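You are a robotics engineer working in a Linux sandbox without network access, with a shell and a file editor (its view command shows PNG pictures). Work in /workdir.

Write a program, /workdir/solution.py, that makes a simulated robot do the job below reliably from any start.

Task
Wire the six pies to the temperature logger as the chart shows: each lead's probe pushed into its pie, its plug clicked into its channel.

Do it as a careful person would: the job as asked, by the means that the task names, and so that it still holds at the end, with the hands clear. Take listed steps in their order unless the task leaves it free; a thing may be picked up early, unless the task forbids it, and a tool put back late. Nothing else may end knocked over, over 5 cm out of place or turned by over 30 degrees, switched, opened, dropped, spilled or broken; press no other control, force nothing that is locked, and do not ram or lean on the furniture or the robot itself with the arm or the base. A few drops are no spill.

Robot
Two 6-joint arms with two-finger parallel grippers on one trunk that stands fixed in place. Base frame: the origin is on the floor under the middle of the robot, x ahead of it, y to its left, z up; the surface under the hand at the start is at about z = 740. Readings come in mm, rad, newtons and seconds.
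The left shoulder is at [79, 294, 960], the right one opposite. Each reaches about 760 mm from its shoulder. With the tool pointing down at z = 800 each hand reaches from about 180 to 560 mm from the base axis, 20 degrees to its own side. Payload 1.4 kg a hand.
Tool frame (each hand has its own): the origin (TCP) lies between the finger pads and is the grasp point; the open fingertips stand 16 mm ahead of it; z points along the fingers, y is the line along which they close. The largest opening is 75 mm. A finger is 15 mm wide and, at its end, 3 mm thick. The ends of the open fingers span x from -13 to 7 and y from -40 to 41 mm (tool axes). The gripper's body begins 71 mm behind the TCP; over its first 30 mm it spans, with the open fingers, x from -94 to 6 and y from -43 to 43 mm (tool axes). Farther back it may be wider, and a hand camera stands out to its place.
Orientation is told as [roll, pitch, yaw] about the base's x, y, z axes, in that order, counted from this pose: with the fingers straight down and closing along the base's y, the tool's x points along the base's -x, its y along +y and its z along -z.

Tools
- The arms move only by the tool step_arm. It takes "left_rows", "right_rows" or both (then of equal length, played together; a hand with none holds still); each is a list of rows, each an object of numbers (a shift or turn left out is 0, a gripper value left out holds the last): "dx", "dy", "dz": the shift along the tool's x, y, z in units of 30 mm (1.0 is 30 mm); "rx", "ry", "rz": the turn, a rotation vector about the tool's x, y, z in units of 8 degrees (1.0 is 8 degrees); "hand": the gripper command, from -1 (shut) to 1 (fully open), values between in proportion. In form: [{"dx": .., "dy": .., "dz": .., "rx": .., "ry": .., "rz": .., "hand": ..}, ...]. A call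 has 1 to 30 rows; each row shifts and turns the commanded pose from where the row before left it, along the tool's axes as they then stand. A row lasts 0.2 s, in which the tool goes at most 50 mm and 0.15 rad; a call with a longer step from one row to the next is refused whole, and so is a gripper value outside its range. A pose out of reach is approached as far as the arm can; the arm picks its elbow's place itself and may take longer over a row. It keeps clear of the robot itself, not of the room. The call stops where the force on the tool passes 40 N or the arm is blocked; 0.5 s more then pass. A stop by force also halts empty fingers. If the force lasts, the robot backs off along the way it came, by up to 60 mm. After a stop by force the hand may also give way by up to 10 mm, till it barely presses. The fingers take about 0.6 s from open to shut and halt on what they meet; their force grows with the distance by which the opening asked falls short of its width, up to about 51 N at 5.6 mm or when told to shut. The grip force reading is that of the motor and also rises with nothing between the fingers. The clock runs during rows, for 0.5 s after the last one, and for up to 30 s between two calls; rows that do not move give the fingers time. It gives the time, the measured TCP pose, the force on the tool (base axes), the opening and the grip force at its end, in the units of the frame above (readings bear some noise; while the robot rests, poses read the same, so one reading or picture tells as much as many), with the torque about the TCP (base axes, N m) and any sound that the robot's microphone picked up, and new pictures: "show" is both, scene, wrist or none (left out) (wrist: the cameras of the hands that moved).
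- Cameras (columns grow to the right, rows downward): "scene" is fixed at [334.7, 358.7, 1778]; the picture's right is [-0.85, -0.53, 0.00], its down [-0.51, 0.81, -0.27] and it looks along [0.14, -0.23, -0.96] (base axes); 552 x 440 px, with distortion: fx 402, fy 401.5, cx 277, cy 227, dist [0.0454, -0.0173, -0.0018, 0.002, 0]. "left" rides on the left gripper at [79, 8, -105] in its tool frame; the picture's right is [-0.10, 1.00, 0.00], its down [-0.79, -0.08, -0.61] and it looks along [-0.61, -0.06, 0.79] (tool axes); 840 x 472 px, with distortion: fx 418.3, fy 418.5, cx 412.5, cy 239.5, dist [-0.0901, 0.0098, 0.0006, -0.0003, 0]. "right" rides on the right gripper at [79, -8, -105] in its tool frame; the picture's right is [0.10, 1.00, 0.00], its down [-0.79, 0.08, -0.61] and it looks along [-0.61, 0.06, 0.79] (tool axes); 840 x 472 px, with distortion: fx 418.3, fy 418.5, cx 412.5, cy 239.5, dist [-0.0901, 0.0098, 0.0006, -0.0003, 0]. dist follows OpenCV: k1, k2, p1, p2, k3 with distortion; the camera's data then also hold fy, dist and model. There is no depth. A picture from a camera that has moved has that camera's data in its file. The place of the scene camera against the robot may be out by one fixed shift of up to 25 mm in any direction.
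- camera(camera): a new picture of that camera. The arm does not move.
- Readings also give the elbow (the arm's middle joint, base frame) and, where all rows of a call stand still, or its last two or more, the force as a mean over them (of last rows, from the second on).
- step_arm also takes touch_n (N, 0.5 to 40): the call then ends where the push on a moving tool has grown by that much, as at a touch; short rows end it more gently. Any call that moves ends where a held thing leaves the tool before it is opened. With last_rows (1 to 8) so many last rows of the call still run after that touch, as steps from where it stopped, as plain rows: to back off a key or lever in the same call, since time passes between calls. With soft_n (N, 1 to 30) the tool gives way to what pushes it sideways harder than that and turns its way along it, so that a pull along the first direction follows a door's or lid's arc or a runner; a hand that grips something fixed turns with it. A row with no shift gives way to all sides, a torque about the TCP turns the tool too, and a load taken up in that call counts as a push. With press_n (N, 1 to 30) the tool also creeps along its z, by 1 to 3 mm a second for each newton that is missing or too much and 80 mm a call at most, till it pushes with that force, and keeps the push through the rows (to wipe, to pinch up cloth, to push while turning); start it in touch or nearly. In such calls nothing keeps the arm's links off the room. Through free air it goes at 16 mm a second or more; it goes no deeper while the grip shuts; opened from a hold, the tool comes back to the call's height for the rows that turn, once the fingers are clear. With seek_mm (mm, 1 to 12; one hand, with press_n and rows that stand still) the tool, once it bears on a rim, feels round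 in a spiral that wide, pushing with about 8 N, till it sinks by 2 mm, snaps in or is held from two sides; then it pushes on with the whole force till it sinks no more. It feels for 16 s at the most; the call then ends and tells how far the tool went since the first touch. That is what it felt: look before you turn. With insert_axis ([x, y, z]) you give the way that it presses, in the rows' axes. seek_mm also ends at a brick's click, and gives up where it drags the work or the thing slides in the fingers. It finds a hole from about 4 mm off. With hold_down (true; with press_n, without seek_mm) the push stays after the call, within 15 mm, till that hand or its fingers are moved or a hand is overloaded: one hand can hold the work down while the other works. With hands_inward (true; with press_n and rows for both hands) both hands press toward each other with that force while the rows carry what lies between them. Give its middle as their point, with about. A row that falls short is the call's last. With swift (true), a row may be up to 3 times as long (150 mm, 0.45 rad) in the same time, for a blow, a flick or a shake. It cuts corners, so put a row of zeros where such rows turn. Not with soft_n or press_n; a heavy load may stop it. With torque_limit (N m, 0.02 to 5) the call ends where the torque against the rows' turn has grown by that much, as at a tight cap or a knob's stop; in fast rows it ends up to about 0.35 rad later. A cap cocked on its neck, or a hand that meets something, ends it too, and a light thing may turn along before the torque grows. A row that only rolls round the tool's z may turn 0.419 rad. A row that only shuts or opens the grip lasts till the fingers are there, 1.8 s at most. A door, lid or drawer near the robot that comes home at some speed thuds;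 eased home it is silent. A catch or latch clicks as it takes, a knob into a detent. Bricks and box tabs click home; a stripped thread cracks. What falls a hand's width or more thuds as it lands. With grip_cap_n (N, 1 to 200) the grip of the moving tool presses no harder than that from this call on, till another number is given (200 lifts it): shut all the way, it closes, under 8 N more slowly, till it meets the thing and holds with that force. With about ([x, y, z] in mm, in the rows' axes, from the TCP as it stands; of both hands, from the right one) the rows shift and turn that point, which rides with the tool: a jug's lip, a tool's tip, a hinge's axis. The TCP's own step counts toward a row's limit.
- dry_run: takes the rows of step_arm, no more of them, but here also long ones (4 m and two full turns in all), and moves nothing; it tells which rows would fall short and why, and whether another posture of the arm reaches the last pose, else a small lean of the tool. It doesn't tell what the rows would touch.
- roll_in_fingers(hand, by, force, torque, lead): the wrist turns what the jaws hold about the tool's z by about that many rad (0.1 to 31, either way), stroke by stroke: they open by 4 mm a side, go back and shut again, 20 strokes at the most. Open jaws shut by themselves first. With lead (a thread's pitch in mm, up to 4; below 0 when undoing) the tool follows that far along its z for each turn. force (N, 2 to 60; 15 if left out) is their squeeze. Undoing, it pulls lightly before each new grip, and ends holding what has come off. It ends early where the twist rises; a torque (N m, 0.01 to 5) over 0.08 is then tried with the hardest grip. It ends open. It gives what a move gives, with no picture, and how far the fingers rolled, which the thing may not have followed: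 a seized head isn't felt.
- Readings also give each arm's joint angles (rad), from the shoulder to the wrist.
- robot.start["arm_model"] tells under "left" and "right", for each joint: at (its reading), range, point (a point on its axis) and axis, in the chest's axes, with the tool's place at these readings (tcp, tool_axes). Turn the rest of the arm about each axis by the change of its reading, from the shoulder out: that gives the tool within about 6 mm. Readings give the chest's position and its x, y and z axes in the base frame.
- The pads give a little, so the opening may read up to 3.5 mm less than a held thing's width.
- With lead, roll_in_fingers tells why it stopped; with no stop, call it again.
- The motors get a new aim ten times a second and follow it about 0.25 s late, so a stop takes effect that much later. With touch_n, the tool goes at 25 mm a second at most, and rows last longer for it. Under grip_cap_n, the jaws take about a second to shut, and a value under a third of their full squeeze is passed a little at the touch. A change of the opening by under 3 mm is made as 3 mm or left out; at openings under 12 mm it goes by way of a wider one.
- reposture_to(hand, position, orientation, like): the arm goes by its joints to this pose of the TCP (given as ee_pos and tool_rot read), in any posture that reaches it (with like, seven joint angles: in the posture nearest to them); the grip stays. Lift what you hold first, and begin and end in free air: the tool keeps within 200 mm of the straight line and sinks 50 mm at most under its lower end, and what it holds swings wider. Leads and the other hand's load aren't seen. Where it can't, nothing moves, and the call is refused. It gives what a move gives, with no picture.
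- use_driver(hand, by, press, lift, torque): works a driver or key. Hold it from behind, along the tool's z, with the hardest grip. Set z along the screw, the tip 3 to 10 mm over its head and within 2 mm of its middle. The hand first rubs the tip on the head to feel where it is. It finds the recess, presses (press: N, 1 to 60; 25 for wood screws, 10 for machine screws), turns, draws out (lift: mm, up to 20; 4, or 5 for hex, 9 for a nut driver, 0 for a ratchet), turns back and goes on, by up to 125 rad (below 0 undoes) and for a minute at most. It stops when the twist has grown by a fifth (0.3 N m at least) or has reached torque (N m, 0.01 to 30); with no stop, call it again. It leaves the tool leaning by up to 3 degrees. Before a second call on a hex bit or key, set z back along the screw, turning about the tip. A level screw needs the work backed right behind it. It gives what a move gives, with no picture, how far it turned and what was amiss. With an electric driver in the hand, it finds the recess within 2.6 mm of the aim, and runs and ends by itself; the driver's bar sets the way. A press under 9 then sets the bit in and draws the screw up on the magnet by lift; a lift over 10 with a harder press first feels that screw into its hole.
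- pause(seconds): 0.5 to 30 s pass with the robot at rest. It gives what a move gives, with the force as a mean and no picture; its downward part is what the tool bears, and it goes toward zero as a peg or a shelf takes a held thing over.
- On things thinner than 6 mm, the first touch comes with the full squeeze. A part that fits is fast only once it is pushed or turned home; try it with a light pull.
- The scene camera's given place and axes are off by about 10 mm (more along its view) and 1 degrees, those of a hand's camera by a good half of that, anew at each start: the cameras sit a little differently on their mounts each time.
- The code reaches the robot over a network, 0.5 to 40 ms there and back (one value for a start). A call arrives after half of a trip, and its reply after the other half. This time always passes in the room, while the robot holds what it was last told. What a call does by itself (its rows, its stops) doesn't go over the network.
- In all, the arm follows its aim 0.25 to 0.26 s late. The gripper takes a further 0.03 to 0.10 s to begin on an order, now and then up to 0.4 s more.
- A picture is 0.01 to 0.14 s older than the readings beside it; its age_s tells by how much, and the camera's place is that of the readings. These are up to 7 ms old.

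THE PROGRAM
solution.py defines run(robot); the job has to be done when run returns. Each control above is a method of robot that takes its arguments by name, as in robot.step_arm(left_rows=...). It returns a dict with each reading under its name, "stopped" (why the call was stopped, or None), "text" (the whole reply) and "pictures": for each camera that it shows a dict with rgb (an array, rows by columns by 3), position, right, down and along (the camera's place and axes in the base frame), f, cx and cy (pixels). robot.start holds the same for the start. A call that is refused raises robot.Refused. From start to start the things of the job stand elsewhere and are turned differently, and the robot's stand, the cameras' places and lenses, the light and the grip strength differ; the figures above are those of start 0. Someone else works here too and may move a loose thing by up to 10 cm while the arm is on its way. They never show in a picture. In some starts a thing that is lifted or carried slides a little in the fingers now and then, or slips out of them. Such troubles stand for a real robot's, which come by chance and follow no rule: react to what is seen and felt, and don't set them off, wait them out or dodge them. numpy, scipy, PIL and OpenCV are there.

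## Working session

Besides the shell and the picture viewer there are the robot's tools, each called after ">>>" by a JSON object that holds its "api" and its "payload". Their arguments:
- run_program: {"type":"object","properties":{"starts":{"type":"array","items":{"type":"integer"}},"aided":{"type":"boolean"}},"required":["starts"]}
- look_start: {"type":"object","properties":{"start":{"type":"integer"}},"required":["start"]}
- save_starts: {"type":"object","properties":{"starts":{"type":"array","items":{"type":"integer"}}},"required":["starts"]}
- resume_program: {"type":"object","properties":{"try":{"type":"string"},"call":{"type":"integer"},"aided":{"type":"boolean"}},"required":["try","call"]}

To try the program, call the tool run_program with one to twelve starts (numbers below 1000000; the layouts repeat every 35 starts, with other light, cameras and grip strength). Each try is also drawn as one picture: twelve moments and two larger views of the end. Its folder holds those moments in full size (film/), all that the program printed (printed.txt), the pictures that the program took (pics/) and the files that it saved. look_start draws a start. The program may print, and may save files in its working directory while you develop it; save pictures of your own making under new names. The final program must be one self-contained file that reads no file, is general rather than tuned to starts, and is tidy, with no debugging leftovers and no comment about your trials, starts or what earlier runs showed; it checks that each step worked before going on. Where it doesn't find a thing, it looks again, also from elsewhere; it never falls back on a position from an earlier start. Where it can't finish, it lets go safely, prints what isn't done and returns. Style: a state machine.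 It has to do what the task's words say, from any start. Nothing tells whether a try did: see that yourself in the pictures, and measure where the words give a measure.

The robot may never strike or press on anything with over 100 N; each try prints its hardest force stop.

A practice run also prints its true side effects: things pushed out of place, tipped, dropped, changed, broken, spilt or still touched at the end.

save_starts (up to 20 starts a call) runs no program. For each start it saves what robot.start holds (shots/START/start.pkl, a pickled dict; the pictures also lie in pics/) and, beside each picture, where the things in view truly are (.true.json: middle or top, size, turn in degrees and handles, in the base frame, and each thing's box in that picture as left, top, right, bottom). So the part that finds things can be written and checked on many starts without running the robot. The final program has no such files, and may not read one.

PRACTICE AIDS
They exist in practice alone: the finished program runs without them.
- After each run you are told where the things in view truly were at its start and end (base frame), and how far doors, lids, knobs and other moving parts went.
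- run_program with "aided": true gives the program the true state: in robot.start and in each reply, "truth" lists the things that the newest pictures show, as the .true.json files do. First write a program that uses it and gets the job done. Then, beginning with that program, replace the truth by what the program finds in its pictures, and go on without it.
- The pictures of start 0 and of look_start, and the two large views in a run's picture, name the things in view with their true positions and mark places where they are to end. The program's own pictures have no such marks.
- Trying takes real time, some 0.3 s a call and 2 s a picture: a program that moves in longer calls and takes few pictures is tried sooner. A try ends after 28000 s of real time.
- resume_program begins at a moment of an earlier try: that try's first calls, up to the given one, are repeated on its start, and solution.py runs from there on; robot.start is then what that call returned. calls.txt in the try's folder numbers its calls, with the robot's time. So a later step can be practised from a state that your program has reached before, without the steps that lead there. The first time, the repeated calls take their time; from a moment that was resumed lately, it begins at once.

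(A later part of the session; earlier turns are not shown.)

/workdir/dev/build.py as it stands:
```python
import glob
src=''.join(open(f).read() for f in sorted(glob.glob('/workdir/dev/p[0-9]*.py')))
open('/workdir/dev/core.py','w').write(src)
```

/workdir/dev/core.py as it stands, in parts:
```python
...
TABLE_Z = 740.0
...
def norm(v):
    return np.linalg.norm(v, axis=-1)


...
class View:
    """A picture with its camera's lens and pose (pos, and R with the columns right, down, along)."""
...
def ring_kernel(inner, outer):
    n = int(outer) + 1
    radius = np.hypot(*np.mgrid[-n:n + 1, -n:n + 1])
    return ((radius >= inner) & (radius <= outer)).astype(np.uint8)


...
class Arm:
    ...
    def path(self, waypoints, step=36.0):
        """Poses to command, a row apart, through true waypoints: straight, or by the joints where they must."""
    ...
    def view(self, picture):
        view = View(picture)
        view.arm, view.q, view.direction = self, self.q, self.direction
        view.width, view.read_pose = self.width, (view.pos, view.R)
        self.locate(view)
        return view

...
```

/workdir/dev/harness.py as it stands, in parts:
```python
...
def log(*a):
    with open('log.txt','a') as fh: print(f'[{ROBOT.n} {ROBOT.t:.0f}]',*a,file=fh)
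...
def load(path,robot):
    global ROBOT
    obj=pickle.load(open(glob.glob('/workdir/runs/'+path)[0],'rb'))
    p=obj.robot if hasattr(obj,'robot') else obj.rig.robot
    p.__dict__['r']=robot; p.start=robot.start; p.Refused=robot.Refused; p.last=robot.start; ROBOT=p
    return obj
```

View /workdir/start0/pics/000_scene.png

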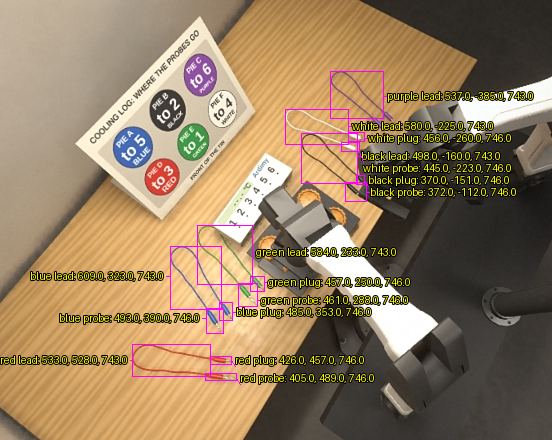

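View /workdir/runs/005_start0/film.png

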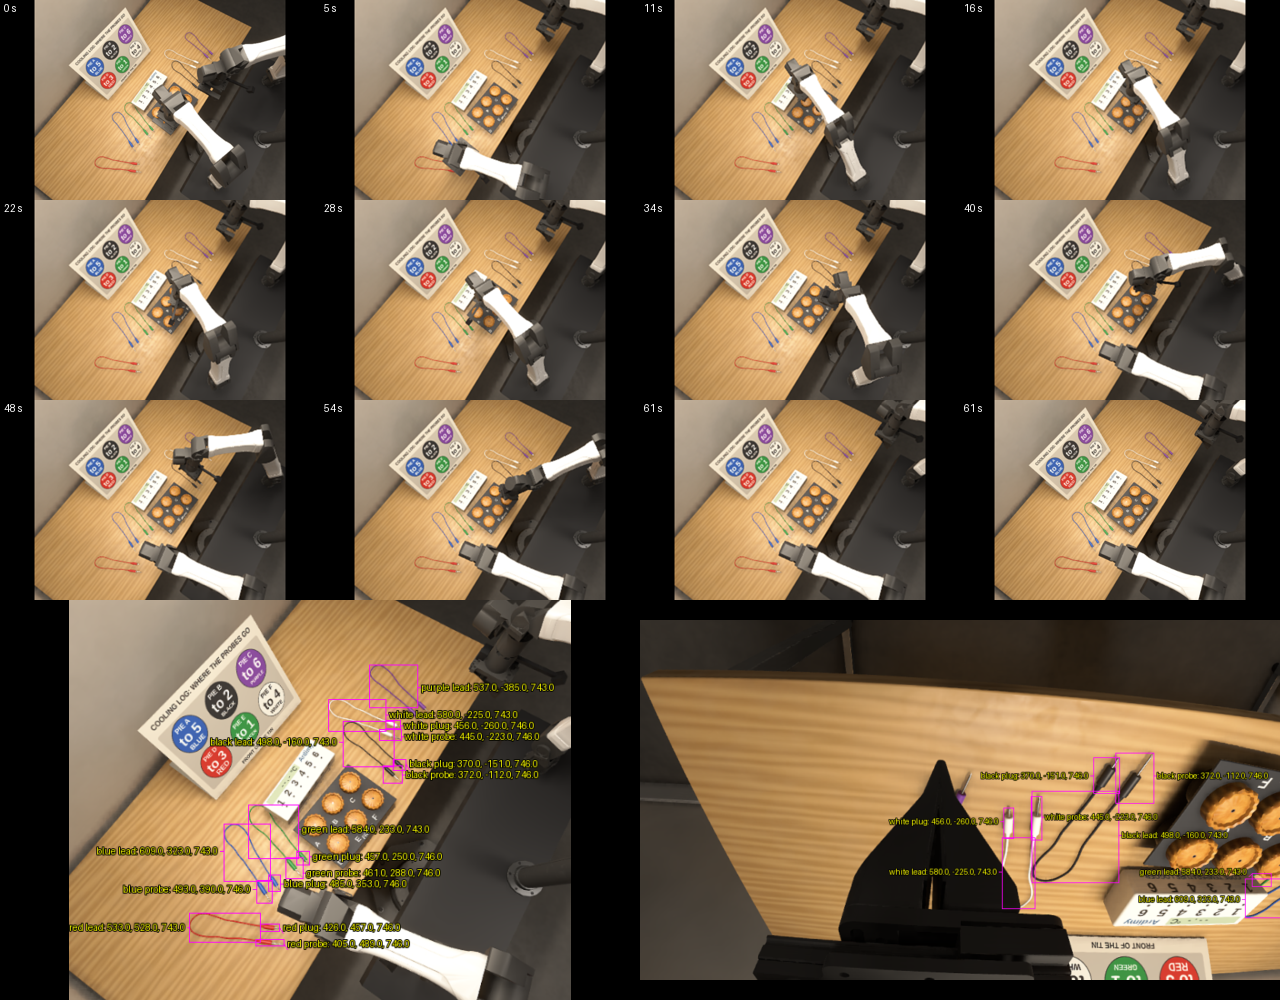

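```bash
cd /workdir; ls runs runs/005_start0 runs/005_start0/pics | head -100; python3 -c "
import json
for t in json.load(open('shots/0/pics/000_scene.true.json')): print(t)
"; cat dev/mont.py; cat runs/005_start0/trace.txt | head -20
```

```text
runs:
003_start0
004_start0
004_start1
004_start2
004_start3
005_start0
005_start1

runs/005_start0:
calls.txt
ck
film
film.png
log.txt
pics
printed.txt
solution.py
trace.txt

runs/005_start0/pics:
000_left.json
000_left.png
000_right.json
000_right.png
000_scene.json
000_scene.png
003_left.json
003_left.png
004_right.json
004_right.png
006_left.json
006_left.png
007_right.json
007_right.png
010_left.json
010_left.png
011_right.json
011_right.png
013_left.json
013_left.png
015_left.json
015_left.png
018_left.json
018_left.png
020_left.json
020_left.png
022_left.json
022_left.png
024_left.json
024_left.png
026_left.json
026_left.png
029_left.json
029_left.png
031_left.json
031_left.png
034_left.json
034_left.png
036_left.json
036_left.png
039_left.json
039_left.png
041_left.json
041_left.png
043_left.json
043_left.png
045_left.json
045_left.png
048_left.json
048_left.png
052_right.json
052_right.png
054_right.json
054_right.png
056_right.json
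056_right.png
058_right.json
058_right.png
061_right.json
061_right.png
063_right.json
063_right.png
065_right.json
065_right.png
068_right.json
068_right.png
070_right.json
070_right.png
072_right.json
072_right.png
time_s
things
import sys,cv2,numpy as np
# mont.py out cols scale files...
out,cols,sc=sys.argv[1],int(sys.argv[2]),float(sys.argv[3])
ims=[]
for f in sys.argv[4:]:
    crop=None
    if '@' in f: f,c=f.split('@'); crop=list(map(int,c.split(',')))
    im=cv2.imread(f)
    if crop: im=im[crop[1]:crop[3],crop[0]:crop[2]]
    im=cv2.resize(im,None,fx=sc,fy=sc,interpolation=cv2.INTER_AREA if sc<1 else cv2.INTER_CUBIC)
    cv2.putText(im,f.split('/')[-1][:-4],(4,14),0,.5,(0,255,255),1)
    ims.append(im)
H=max(i.shape[0] for i in ims);W=max(i.shape[1] for i in ims)
ims=[cv2.copyMakeBorder(i,0,H-i.shape[0],0,W-i.shape[1],0) for i in ims]
while len(ims)%cols: ims.append(np.zeros_like(ims[0]))
cv2.imwrite(out,np.vstack([np.hstack(ims[i:i+cols]) for i in range(0,len(ims),cols)]))
1 2.4 step_arm {'left_rows': 9, 'right_rows': 9} [276.3, 352.6, 957.3] F[-0.5, -0.4, -0.8] w74.9 g0.0 [277.1, -352.8, 955.6] F[-2.0, 1.2, -1.4] w74.9 g0.0
2 3.3 step_arm {'left_rows': 2, 'right_rows': 2} [304.7, 350.7, 926.2] F[-2.6, 0.0, 0.7] w74.9 g0.0 [305.9, -352.4, 924.5] F[-2.7, 0.4, -0.3] w74.9 g0.0
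3 3.3 camera {'camera': 'left'}
4 3.3 camera {'camera': 'right'}
5 4.7 step_arm {'left_rows': 1, 'right_rows': 1} [333.5, 376.8, 926.2] F[-1.2, 0.4, -0.3] w45.1 g0.1 [332.2, -377.8, 925.0] F[-1.9, 0.3, -0.7] w45.1 g0.0
6 4.7 camera {'camera': 'left'}
7 4.7 camera {'camera': 'right'}
8 5.5 step_arm {'left_rows': 1, 'right_rows': 1} [359.5, 402.1, 925.6] F[-4.5, -1.7, -1.1] w74.9 g0.1 [357.3, -402.2, 924.7] F[-5.1, 0.7, -0.4] w74.9 g0.1
9 5.5 camera {'camera': 'left'}
10 5.5 camera {'camera': 'right'}
11 8.3 step_arm {'left_rows': 11} [272.2, 35.1, 969.5] F[-4.4, 3.9, -2.6] w74.9 g0.0
12 8.3 camera {'camera': 'left'}
13 9.6 step_arm {'left_rows': 1} [272.5, 34.8, 969.6] F[0.0, 1.2, -0.3] w0.0 g35.3
14 9.6 camera {'camera': 'left'}
15 11.5 step_arm {'left_rows': 6} [461.4, 117.0, 922.3] F[-7.9, 3.4, -2.1] w0.0 g35.3
16 11.5 camera {'camera': 'left'}
17 12.7 step_arm {'left_rows': 1} [460.7, 117.8, 919.6] F[-1.7, 0.4, -0.6] w74.9 g0.1
18 12.7 camera {'camera': 'left'}
19 13.8 step_arm {'left_rows': 2} [483.6, 157.3, 917.2] F[-8.8, 2.5, -2.8] w74.9 g0.2
20 13.8 camera {'camera': 'left'}
```

```bash
cd /workdir; python3 dev/mont.py tmp/m.png 2 1 runs/005_start0/pics/003_left.png runs/005_start0/pics/004_right.png runs/005_start1/pics/003_left.png runs/005_start1/pics/004_right.png; python3 - <<'E'
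import json,numpy as np
for s in range(35):
    T=json.load(open(f'shots/{s}/pics/000_scene.true.json'))['things']
    if s==0: print(T[1])
    print(s,' | '.join(f"{t['name'][:3]}{t['name'].split()[1][:2]} {t['centre'][0]:.0f},{t['centre'][1]:.0f},{(t['yaw']+90+180)%360-180:.0f}" for t in T if 'probe' in t['name']))
E
```

```text
{'name': 'red probe', 'centre': [405.0, 489.0, 746.0], 'size': [12.0, 12.0, 76.0], 'yaw': -65.0, 'tilt': 90, 'foot_top_z': [740.0, 752.0], 'box': [205, 373, 236, 380]}
0 redpr 405,489,25 | blupr 493,390,-22 | grepr 461,288,-16 | blapr 372,-112,-13 | whipr 445,-223,7
1 redpr 275,465,10 | blupr 375,387,-12 | grepr 303,304,14 | blapr 342,-135,-4 | whipr 238,-164,-11
2 redpr 400,395,-7 | blupr 343,296,36 | grepr 290,212,-22 | blapr 282,-230,-7 | whipr 289,-326,-4
3 redpr 332,412,-14 | blupr 382,302,15 | grepr 308,166,-14 | blapr 426,-209,30 | whipr 270,-289,6
4 redpr 253,422,-19 | blupr 404,343,33 | grepr 359,241,-21 | blapr 438,-188,-2 | whipr 243,-177,6
5 redpr 450,402,-29 | blupr 380,301,-20 | grepr 309,191,-4 | blapr 442,-206,9 | whipr 443,-298,-8
6 redpr 350,519,-11 | blupr 436,446,30 | grepr 343,362,31 | blapr 483,-89,10 | whipr 500,-186,22
7 redpr 288,470,-14 | blupr 440,394,-22 | grepr 293,305,-12 | blapr 311,-138,-22 | whipr 410,-187,-4
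8 redpr 382,555,2 | blupr 282,396,175 | grepr 288,296,16 | blapr 399,-105,-7 | whipr 361,-207,-7
9 redpr 330,446,19 | blupr 450,354,-33 | grepr 445,242,-22 | blapr 393,-183,-6 | whipr 305,-275,-1
10 redpr 297,533,15 | blupr 443,439,3 | grepr 375,390,2 | blapr 333,-89,21 | whipr 455,-166,-8
11 redpr 317,476,22 | blupr 329,343,-30 | grepr 428,237,-24 | blapr 420,-198,-14 | whipr 266,-167,-24
12 redpr 359,439,-32 | blupr 358,350,-5 | grepr 373,264,-27 | blapr 535,-177,19 | whipr 339,-154,32
13 redpr 250,527,-16 | blupr 385,449,-7 | grepr 316,349,21 | blapr 317,-74,-1 | whipr 290,-163,21
14 redpr 414,399,11 | blupr 329,226,3 | grepr 486,137,4 | blapr 379,-244,-9 | whipr 297,-300,-30
15 redpr 424,418,-20 | blupr 300,343,-19 | grepr 413,272,-33 | blapr 432,-208,14 | whipr 324,-282,2
16 redpr 393,397,14 | blupr 373,328,-1 | grepr 383,203,-38 | blapr 347,-206,19 | whipr 249,-245,17
17 redpr 329,451,2 | blupr 333,368,6 | grepr 346,242,25 | blapr 317,-138,-14 | whipr 224,-265,6
18 redpr 318,366,3 | blupr 337,238,15 | grepr 374,141,-5 | blapr 274,-278,11 | whipr 317,-355,-18
19 redpr 267,433,-21 | blupr 272,345,-12 | grepr 390,218,-35 | blapr 254,-187,13 | whipr 321,-270,21
20 redpr 290,437,-3 | blupr 302,336,8 | grepr 397,266,-32 | blapr 407,-172,1 | whipr 413,-288,17
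21 redpr 337,448,12 | blupr 440,345,35 | grepr 408,240,9 | blapr 461,-186,6 | whipr 290,-236,24
22 redpr 372,398,-11 | blupr 219,275,6 | grepr 333,149,18 | blapr 314,-252,33 | whipr 244,-369,12
23 redpr 362,509,36 | blupr 370,399,-3 | grepr 377,298,-18 | blapr 256,-98,-15 | whipr 308,-223,26
24 redpr 377,356,-24 | blupr 400,248,-14 | grepr 423,143,23 | blapr 332,-262,26 | whipr 249,-335,6
25 redpr 276,397,13 | blupr 355,286,-21 | grepr 226,207,3 | blapr 389,-210,-22 | whipr 303,-317,-4
26 redpr 369,392,33 | blupr 310,292,8 | grepr 393,205,-24 | blapr 325,-245,10 | whipr 445,-342,2
27 redpr 371,408,0 | blupr 291,291,-17 | grepr 404,165,39 | blapr 311,-238,34 | whipr 483,-319,-12
28 redpr 405,484,-29 | blupr 397,384,36 | grepr 291,334,22 | blapr 313,-116,-5 | whipr 254,-216,17
29 redpr 299,439,-10 | blupr 319,346,-18 | grepr 362,253,-25 | blapr 327,-142,-7 | whipr 215,-252,-23
30 redpr 490,402,-18 | blupr 453,236,-16 | grepr 391,121,-15 | blapr 373,-280,29 | whipr 336,-361,-2
31 redpr 325,382,-22 | blupr 320,282,-11 | grepr 430,195,-26 | blapr 313,-186,12 | whipr 445,-215,3
32 redpr 369,424,0 | blupr 366,338,22 | grepr 385,221,-1 | blapr 287,-163,-6 | whipr 386,-262,-18
33 redpr 468,424,36 | blupr 385,356,-4 | grepr 467,216,1 | blapr 361,-160,-16 | whipr 479,-263,-15
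34 redpr 418,547,9 | blupr 497,442,-36 | grepr 443,347,30 | blapr 470,-91,-6 | whipr 292,-136,-4
```

View /workdir/tmp/m.png

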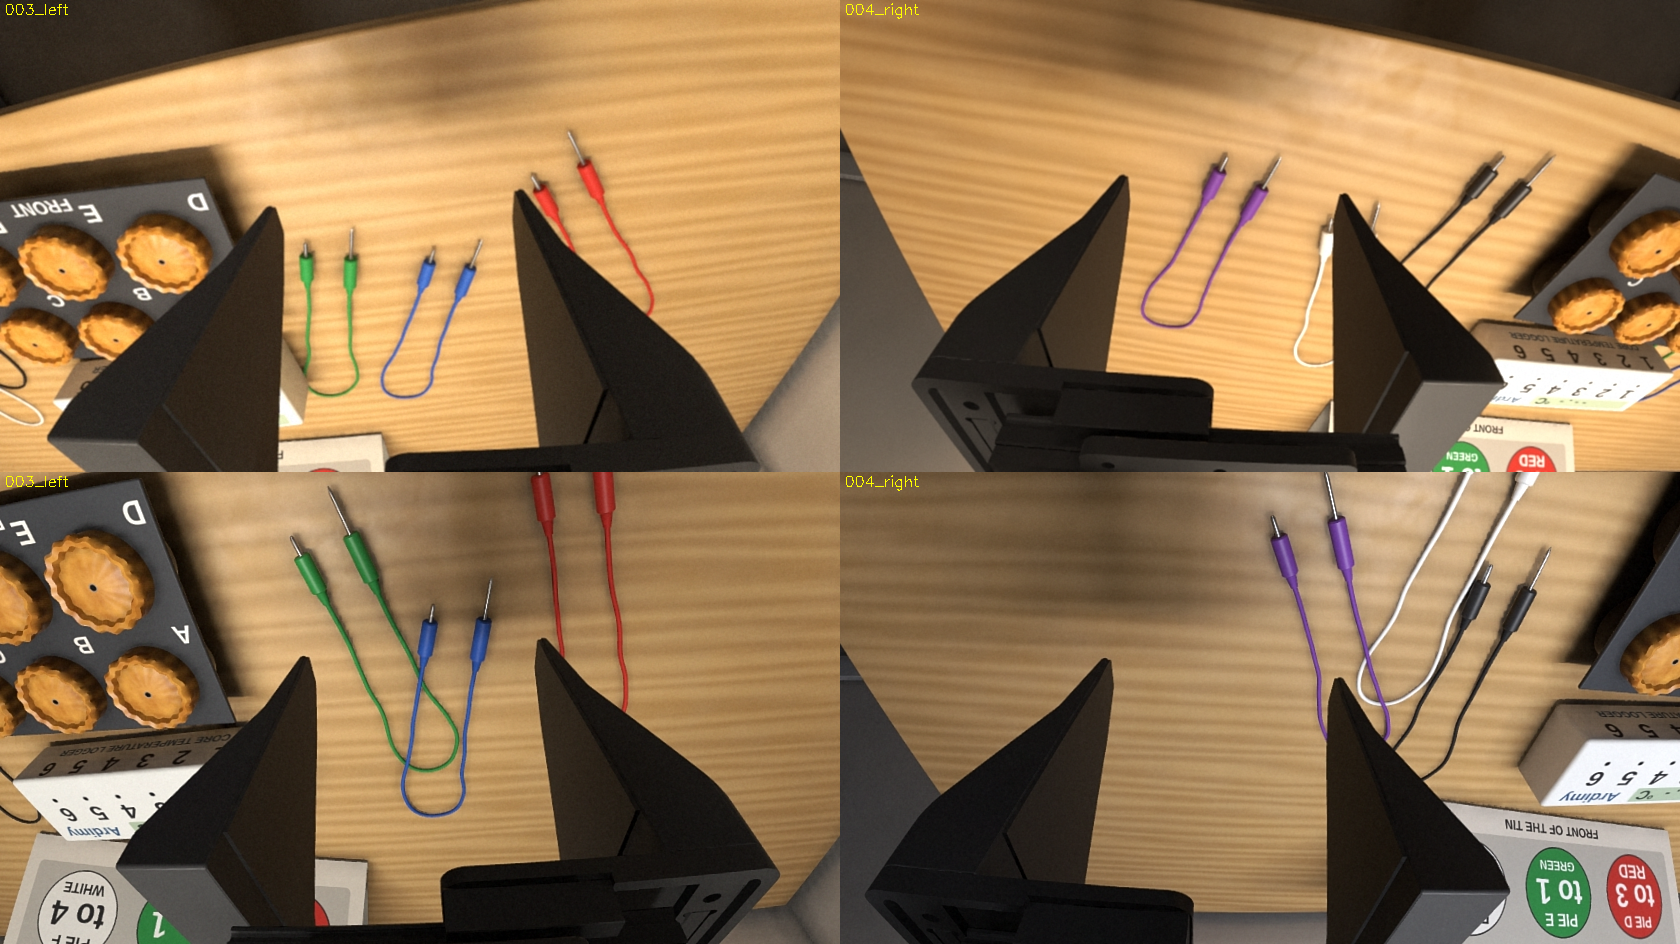

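```bash
cd /workdir; python3 dev/mont.py tmp/m.png 5 .42 $(for s in $(seq 0 19); do echo shots/$s/pics/000_left.png shots/$s/pics/000_right.png; done)
```

```text
(no output)
```

View /workdir/tmp/m.png

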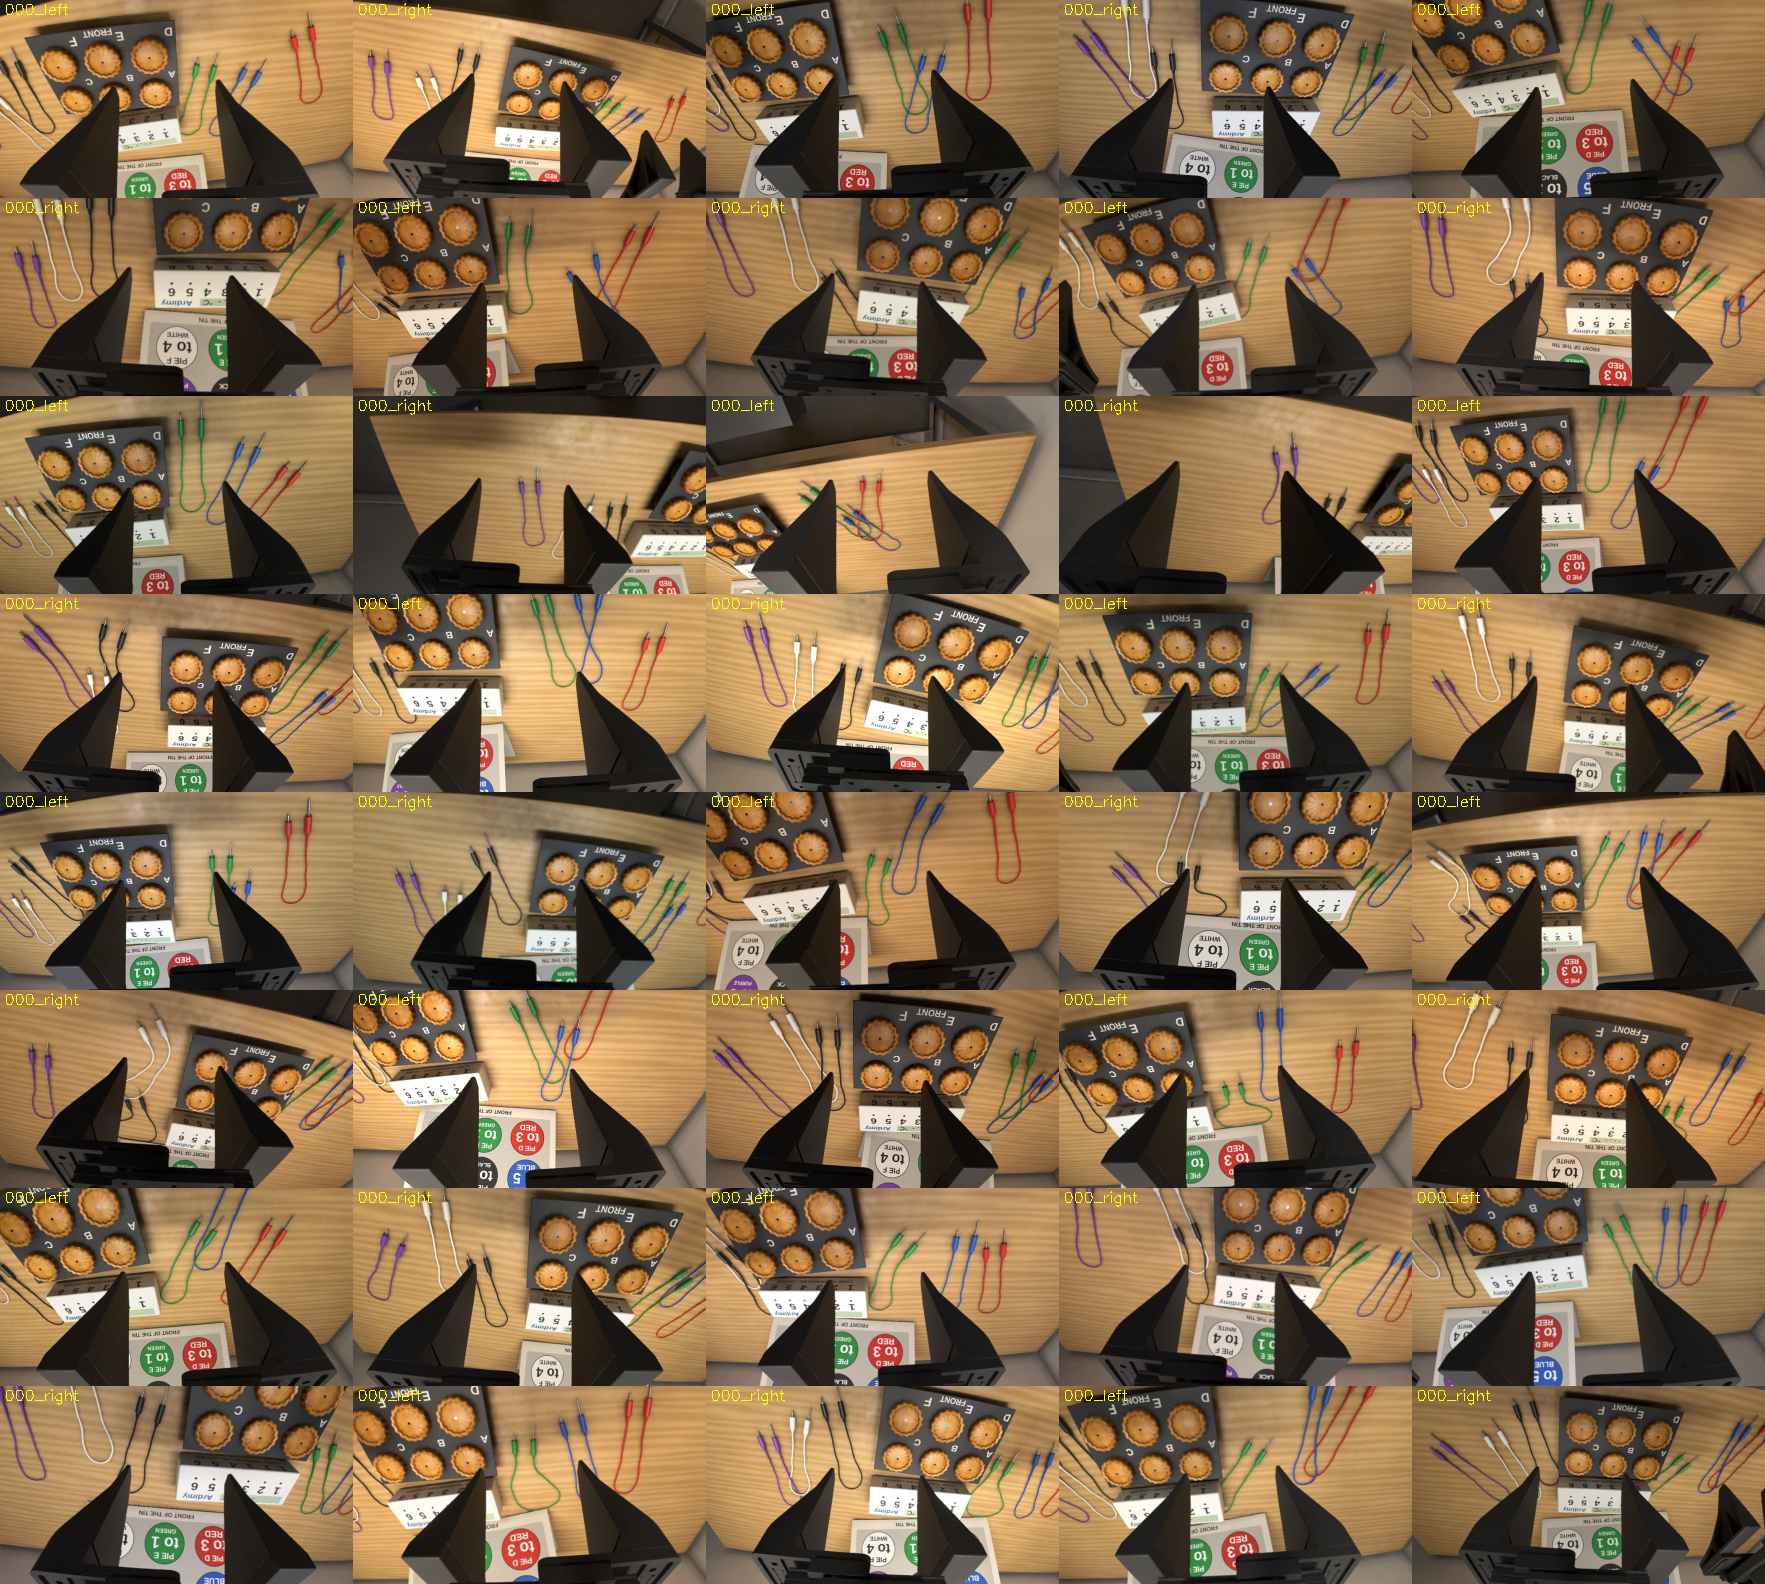

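```bash
cd /workdir; cat > dev/t8.py <<'E'
import sys,pickle,json; sys.path.insert(0,'dev')
from core import *
def wood_colour(rgb):
    p=rgb[::4,::4].reshape(-1,3).astype(np.float32)+1
    a,b=np.log(p[:,0]/p[:,1]),np.log(p[:,2]/p[:,1])
    ok=(a>.05)&(a<.55)&(b<-.3)&(b>-.9)&(p[:,1]>45)
    return np.median(p[ok],0)
out={}
W=[]
for s in range(40):
    st=pickle.load(open(f'shots/{s}/start.pkl','rb'))
    for h in('left','right'):
        v=View(st['pictures'][h]); w=wood_colour(v.rgb); W.append(w)
        T=json.load(open(f'shots/{s}/pics/000_{h}.true.json'))['things']
        for t in T:
            if 'plug' in t['name'] and 'box' in t:
                x0,y0,x1,y1=t['box']
                if min(x0,y0)<3 or x1>836: continue
                c=v.rgb[y0:y1+1,x0:x1+1].astype(np.float32)
                if c.shape[0]<14 or c.shape[1]<10: continue
                px=cv2.GaussianBlur(c,(0,0),1)[c.shape[0]//2,c.shape[1]//2]
                r=np.log((px+3)/(w+3))
                out.setdefault(t['name'],[]).append([r[0]-r[1],r[2]-r[1],r.mean()])
np.set_printoptions(precision=2,suppress=True)
W=np.array(W); print(np.percentile(np.c_[np.log(W[:,0]/W[:,1]),np.log(W[:,2]/W[:,1]),W],[0,10,50,90,100],axis=0))
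for k,v in out.items(): print(k,len(v)); print(np.percentile(v,[10,25,50,75,90],axis=0).T)
E
python3 dev/t8.py; python3 dev/mont.py tmp/m.png 3 3 runs/005_start1/pics/003_left.png@270,0,520,220 runs/005_start1/pics/004_right.png@400,0,730,220 shots/7/pics/000_left.png@250,100,500,320
```

```text
[[  0.08  -0.52 146.   113.    71.  ]
 [  0.21  -0.49 161.   125.    79.9 ]
 [  0.25  -0.45 177.   137.5   89.  ]
 [  0.29  -0.4  204.4  161.   101.1 ]
 [  0.35  -0.37 254.   198.   121.  ]]
red plug 34
[[ 0.58  0.66  0.76  0.85  0.97]
 [ 0.26  0.28  0.32  0.34  0.34]
 [-0.43 -0.36 -0.31 -0.22 -0.18]]
blue plug 60
[[-0.73 -0.68 -0.57 -0.51 -0.47]
 [ 0.88  0.91  0.95  1.02  1.05]
 [-0.47 -0.31 -0.23 -0.14 -0.08]]
green plug 68
[[-1.05 -0.98 -0.9  -0.82 -0.77]
 [-0.23 -0.19 -0.13 -0.08 -0.04]
 [-0.58 -0.46 -0.32 -0.22 -0.17]]
black plug 57
[[-0.22 -0.21 -0.2  -0.18 -0.17]
 [ 0.36  0.38  0.39  0.4   0.41]
 [-1.09 -0.9  -0.76 -0.61 -0.52]]
white plug 30
[[-0.25 -0.23 -0.22 -0.2  -0.19]
 [ 0.35  0.37  0.38  0.4   0.41]
 [ 0.39  0.47  0.49  0.54  0.58]]
```

View /workdir/tmp/m.png

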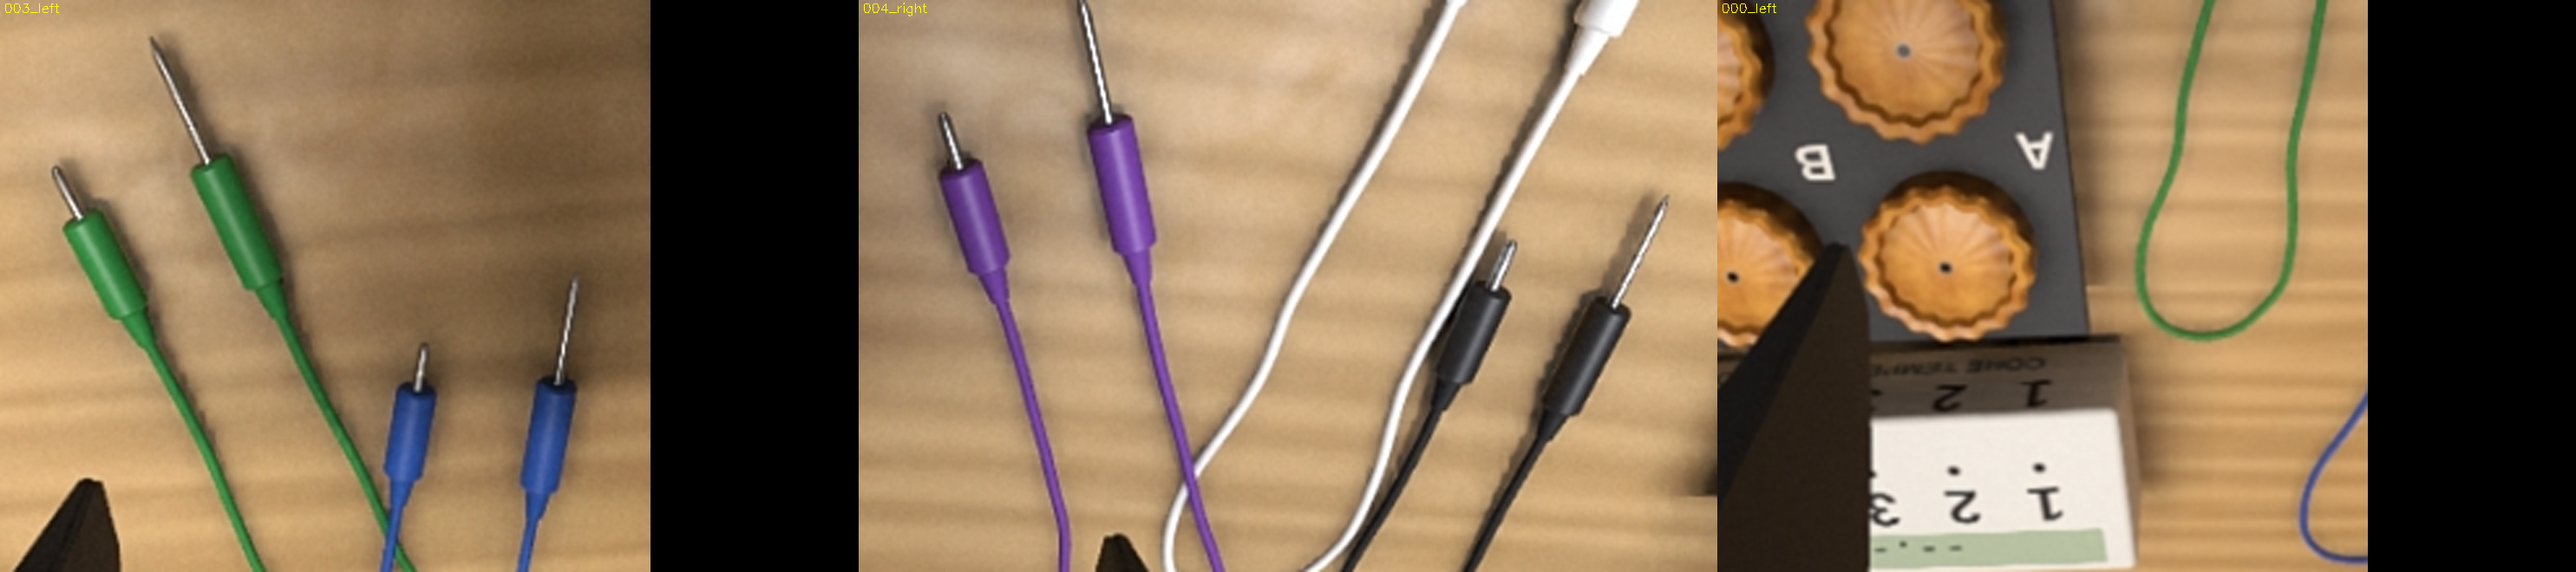

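```bash
cd /workdir; cat > dev/p3_ends.py <<'E'


# ---------------------------------------------------------------- the leads' ends in pictures

# Logarithms of red/green and blue/green, less those of the table's wood.
TINTS = {"wood": (0, 0), "crust": (.3, -.35), "grey": (-.21, .39), "red": (.85, .3), "green": (-.9, -.13),
         "blue": (-.6, 1.0), "purple": (.4, 1.35)}
BODY_RADIUS = 6.0
BODY_LENGTH = {"plug": 28.0, "probe": 34.0}
PIN_LENGTH = {"plug": 13.0, "probe": 31.0}
AXIS_Z = TABLE_Z + BODY_RADIUS           # height of the axis of an end that lies on the table


def wood_colour(rgb):
    pixels = rgb[::4, ::4].reshape(-1, 3) + 1.0
    red, blue = np.log(pixels[:, [0, 2]] / pixels[:, [1]]).T
    wood = (red > .05) & (red < .5) & (blue < -.3) & (blue > -.8) & (pixels[:, 1] > 45)
    return np.median(pixels[wood], 0) if wood.sum() > 500 else None


def colour_mask(image, wood, colour):
    """Where an image has the colour of a lead, or is "grey" (of any brightness)."""
    ratio = np.log((image.astype(np.float32) + 3) / (wood + 3).astype(np.float32))
    tint = ratio[..., [0, 2]] - ratio[..., [1]]
    nearest = np.argmin([norm(tint - np.float32(centre)) for centre in TINTS.values()], 0)
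    brightness = ratio.mean(-1)
    if colour == "white":
        return (nearest == list(TINTS).index("grey")) & (brightness > -.15)
    if colour == "black":
        return (nearest == list(TINTS).index("grey")) & (brightness < -.35)
    return nearest == list(TINTS).index(colour)


def hand_parts(width):
    """Corners of the convex parts of a gripper in its tool frame: both fingers and the body."""
    finger = np.array([[7, 0, 16.5], [7, 4, 16.5], [-5, 0, 16.5], [-5, 4, 16.5], [7, 0, -75], [7, 12, -40],
                       [7, 14, -75], [-80, 0, -58], [-70, 34, -50], [-60, 34, -75]]) + [0, width / 2, 0]
    body = np.array(list(itertools.product((-94, -25), (-75, 75), (-68, -100))))
    return [finger, finger * [1, -1, 1], body]


def hand_mask(view, margin=4):
    """Where a picture shows the camera's own gripper."""
    p, R = view.arm.camera_mount
    mask = np.zeros(view.rgb.shape[:2], np.uint8)
    for corners in hand_parts(view.width):
        outline = cv2.convexHull(view.pixels((corners - p) @ R).astype(np.int32))
        cv2.fillConvexPoly(mask, outline, 1)
    return cv2.dilate(mask, ring_kernel(0, margin))
E
python3 dev/build.py; cat > dev/t9.py <<'E'
import sys,pickle,json,glob; sys.path.insert(0,'dev')
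from core import *
import harness as H
def pic(run,name):
    d=json.load(open(f'runs/{run}/pics/{name}.json')); d['rgb']=cv2.imread(f'runs/{run}/pics/{name}.png')[...,::-1].copy(); return d
def rig_of(run,tag='survey'): return pickle.load(open(glob.glob(f'runs/{run}/ck/*_{tag}.pkl')[0],'rb'))
if __name__=='__main__':
  ims=[]
  for run in('005_start0','005_start1'):
    rig=rig_of(run)
    for name,w in(('003_left',75),('007_right',45),('015_left',0)):
        v=View(pic(run,name)); v.arm=getattr(rig,name[4:]); v.width=w
        m=hand_mask(v,1); im=(255*(v.rgb[...,::-1]/255.)**.6).astype(np.uint8).copy()
        cs,_=cv2.findContours(m,cv2.RETR_LIST,cv2.CHAIN_APPROX_NONE); cv2.drawContours(im,cs,-1,(0,255,0),1); ims.append(im)
    print([ (wood_colour(cv2.imread(f)[...,::-1])).tolist() for f in sorted(glob.glob(f'runs/{run}/pics/*left.png'))])
  cv2.imwrite('tmp/m.png',np.hstack([np.vstack(ims[:3]),np.vstack(ims[3:])]))
E
python3 dev/t9.py; cat runs/005_start0/pics/003_left.json
```

```text
[[204.0, 155.0, 95.0], [225.0, 172.0, 105.0], [210.0, 161.0, 98.0], [221.0, 169.0, 103.0], [238.0, 181.0, 111.0], [233.0, 177.0, 108.0], [220.0, 167.0, 101.0], [216.0, 164.0, 99.0], [238.0, 180.0, 109.0], [219.0, 165.0, 100.0], [216.0, 163.0, 99.0], [205.0, 154.0, 93.0], [210.0, 159.0, 97.0], [191.0, 143.0, 84.0], [198.0, 150.0, 91.0], [199.0, 149.0, 90.0], [218.0, 164.0, 96.0], [214.0, 161.0, 94.0], [218.0, 165.0, 99.0], [217.0, 164.0, 98.0]]
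[[161.0, 125.0, 81.0], [169.0, 132.0, 85.0], [163.0, 127.0, 81.0], [152.0, 118.0, 76.0], [165.0, 129.0, 82.0], [143.0, 111.0, 71.0], [170.0, 133.0, 85.0], [175.0, 137.0, 87.0], [178.0, 139.0, 88.0], [181.0, 141.0, 90.0], [170.0, 132.0, 84.0], [170.0, 130.0, 82.0], [170.0, 133.0, 84.0], [159.0, 123.0, 78.0], [183.0, 143.0, 92.0], [168.0, 128.0, 81.0], [169.0, 130.0, 78.0], [171.0, 131.0, 79.0], [173.0, 133.0, 84.0], [184.0, 144.0, 90.0]]
{"position": [223.4, 358.1, 1029.6], "right": [0.1006, 0.9949, 0.0113], "down": [0.7715, -0.0852, 0.6305], "along": [0.6282, -0.0547, -0.7762], "f": 418.3, "cx": 412.5, "cy": 239.5, "fy": 418.5, "dist": [-0.0901, 0.0098, 0.0006, -0.0003, 0], "model": "radial", "age_s": 0.043}
```

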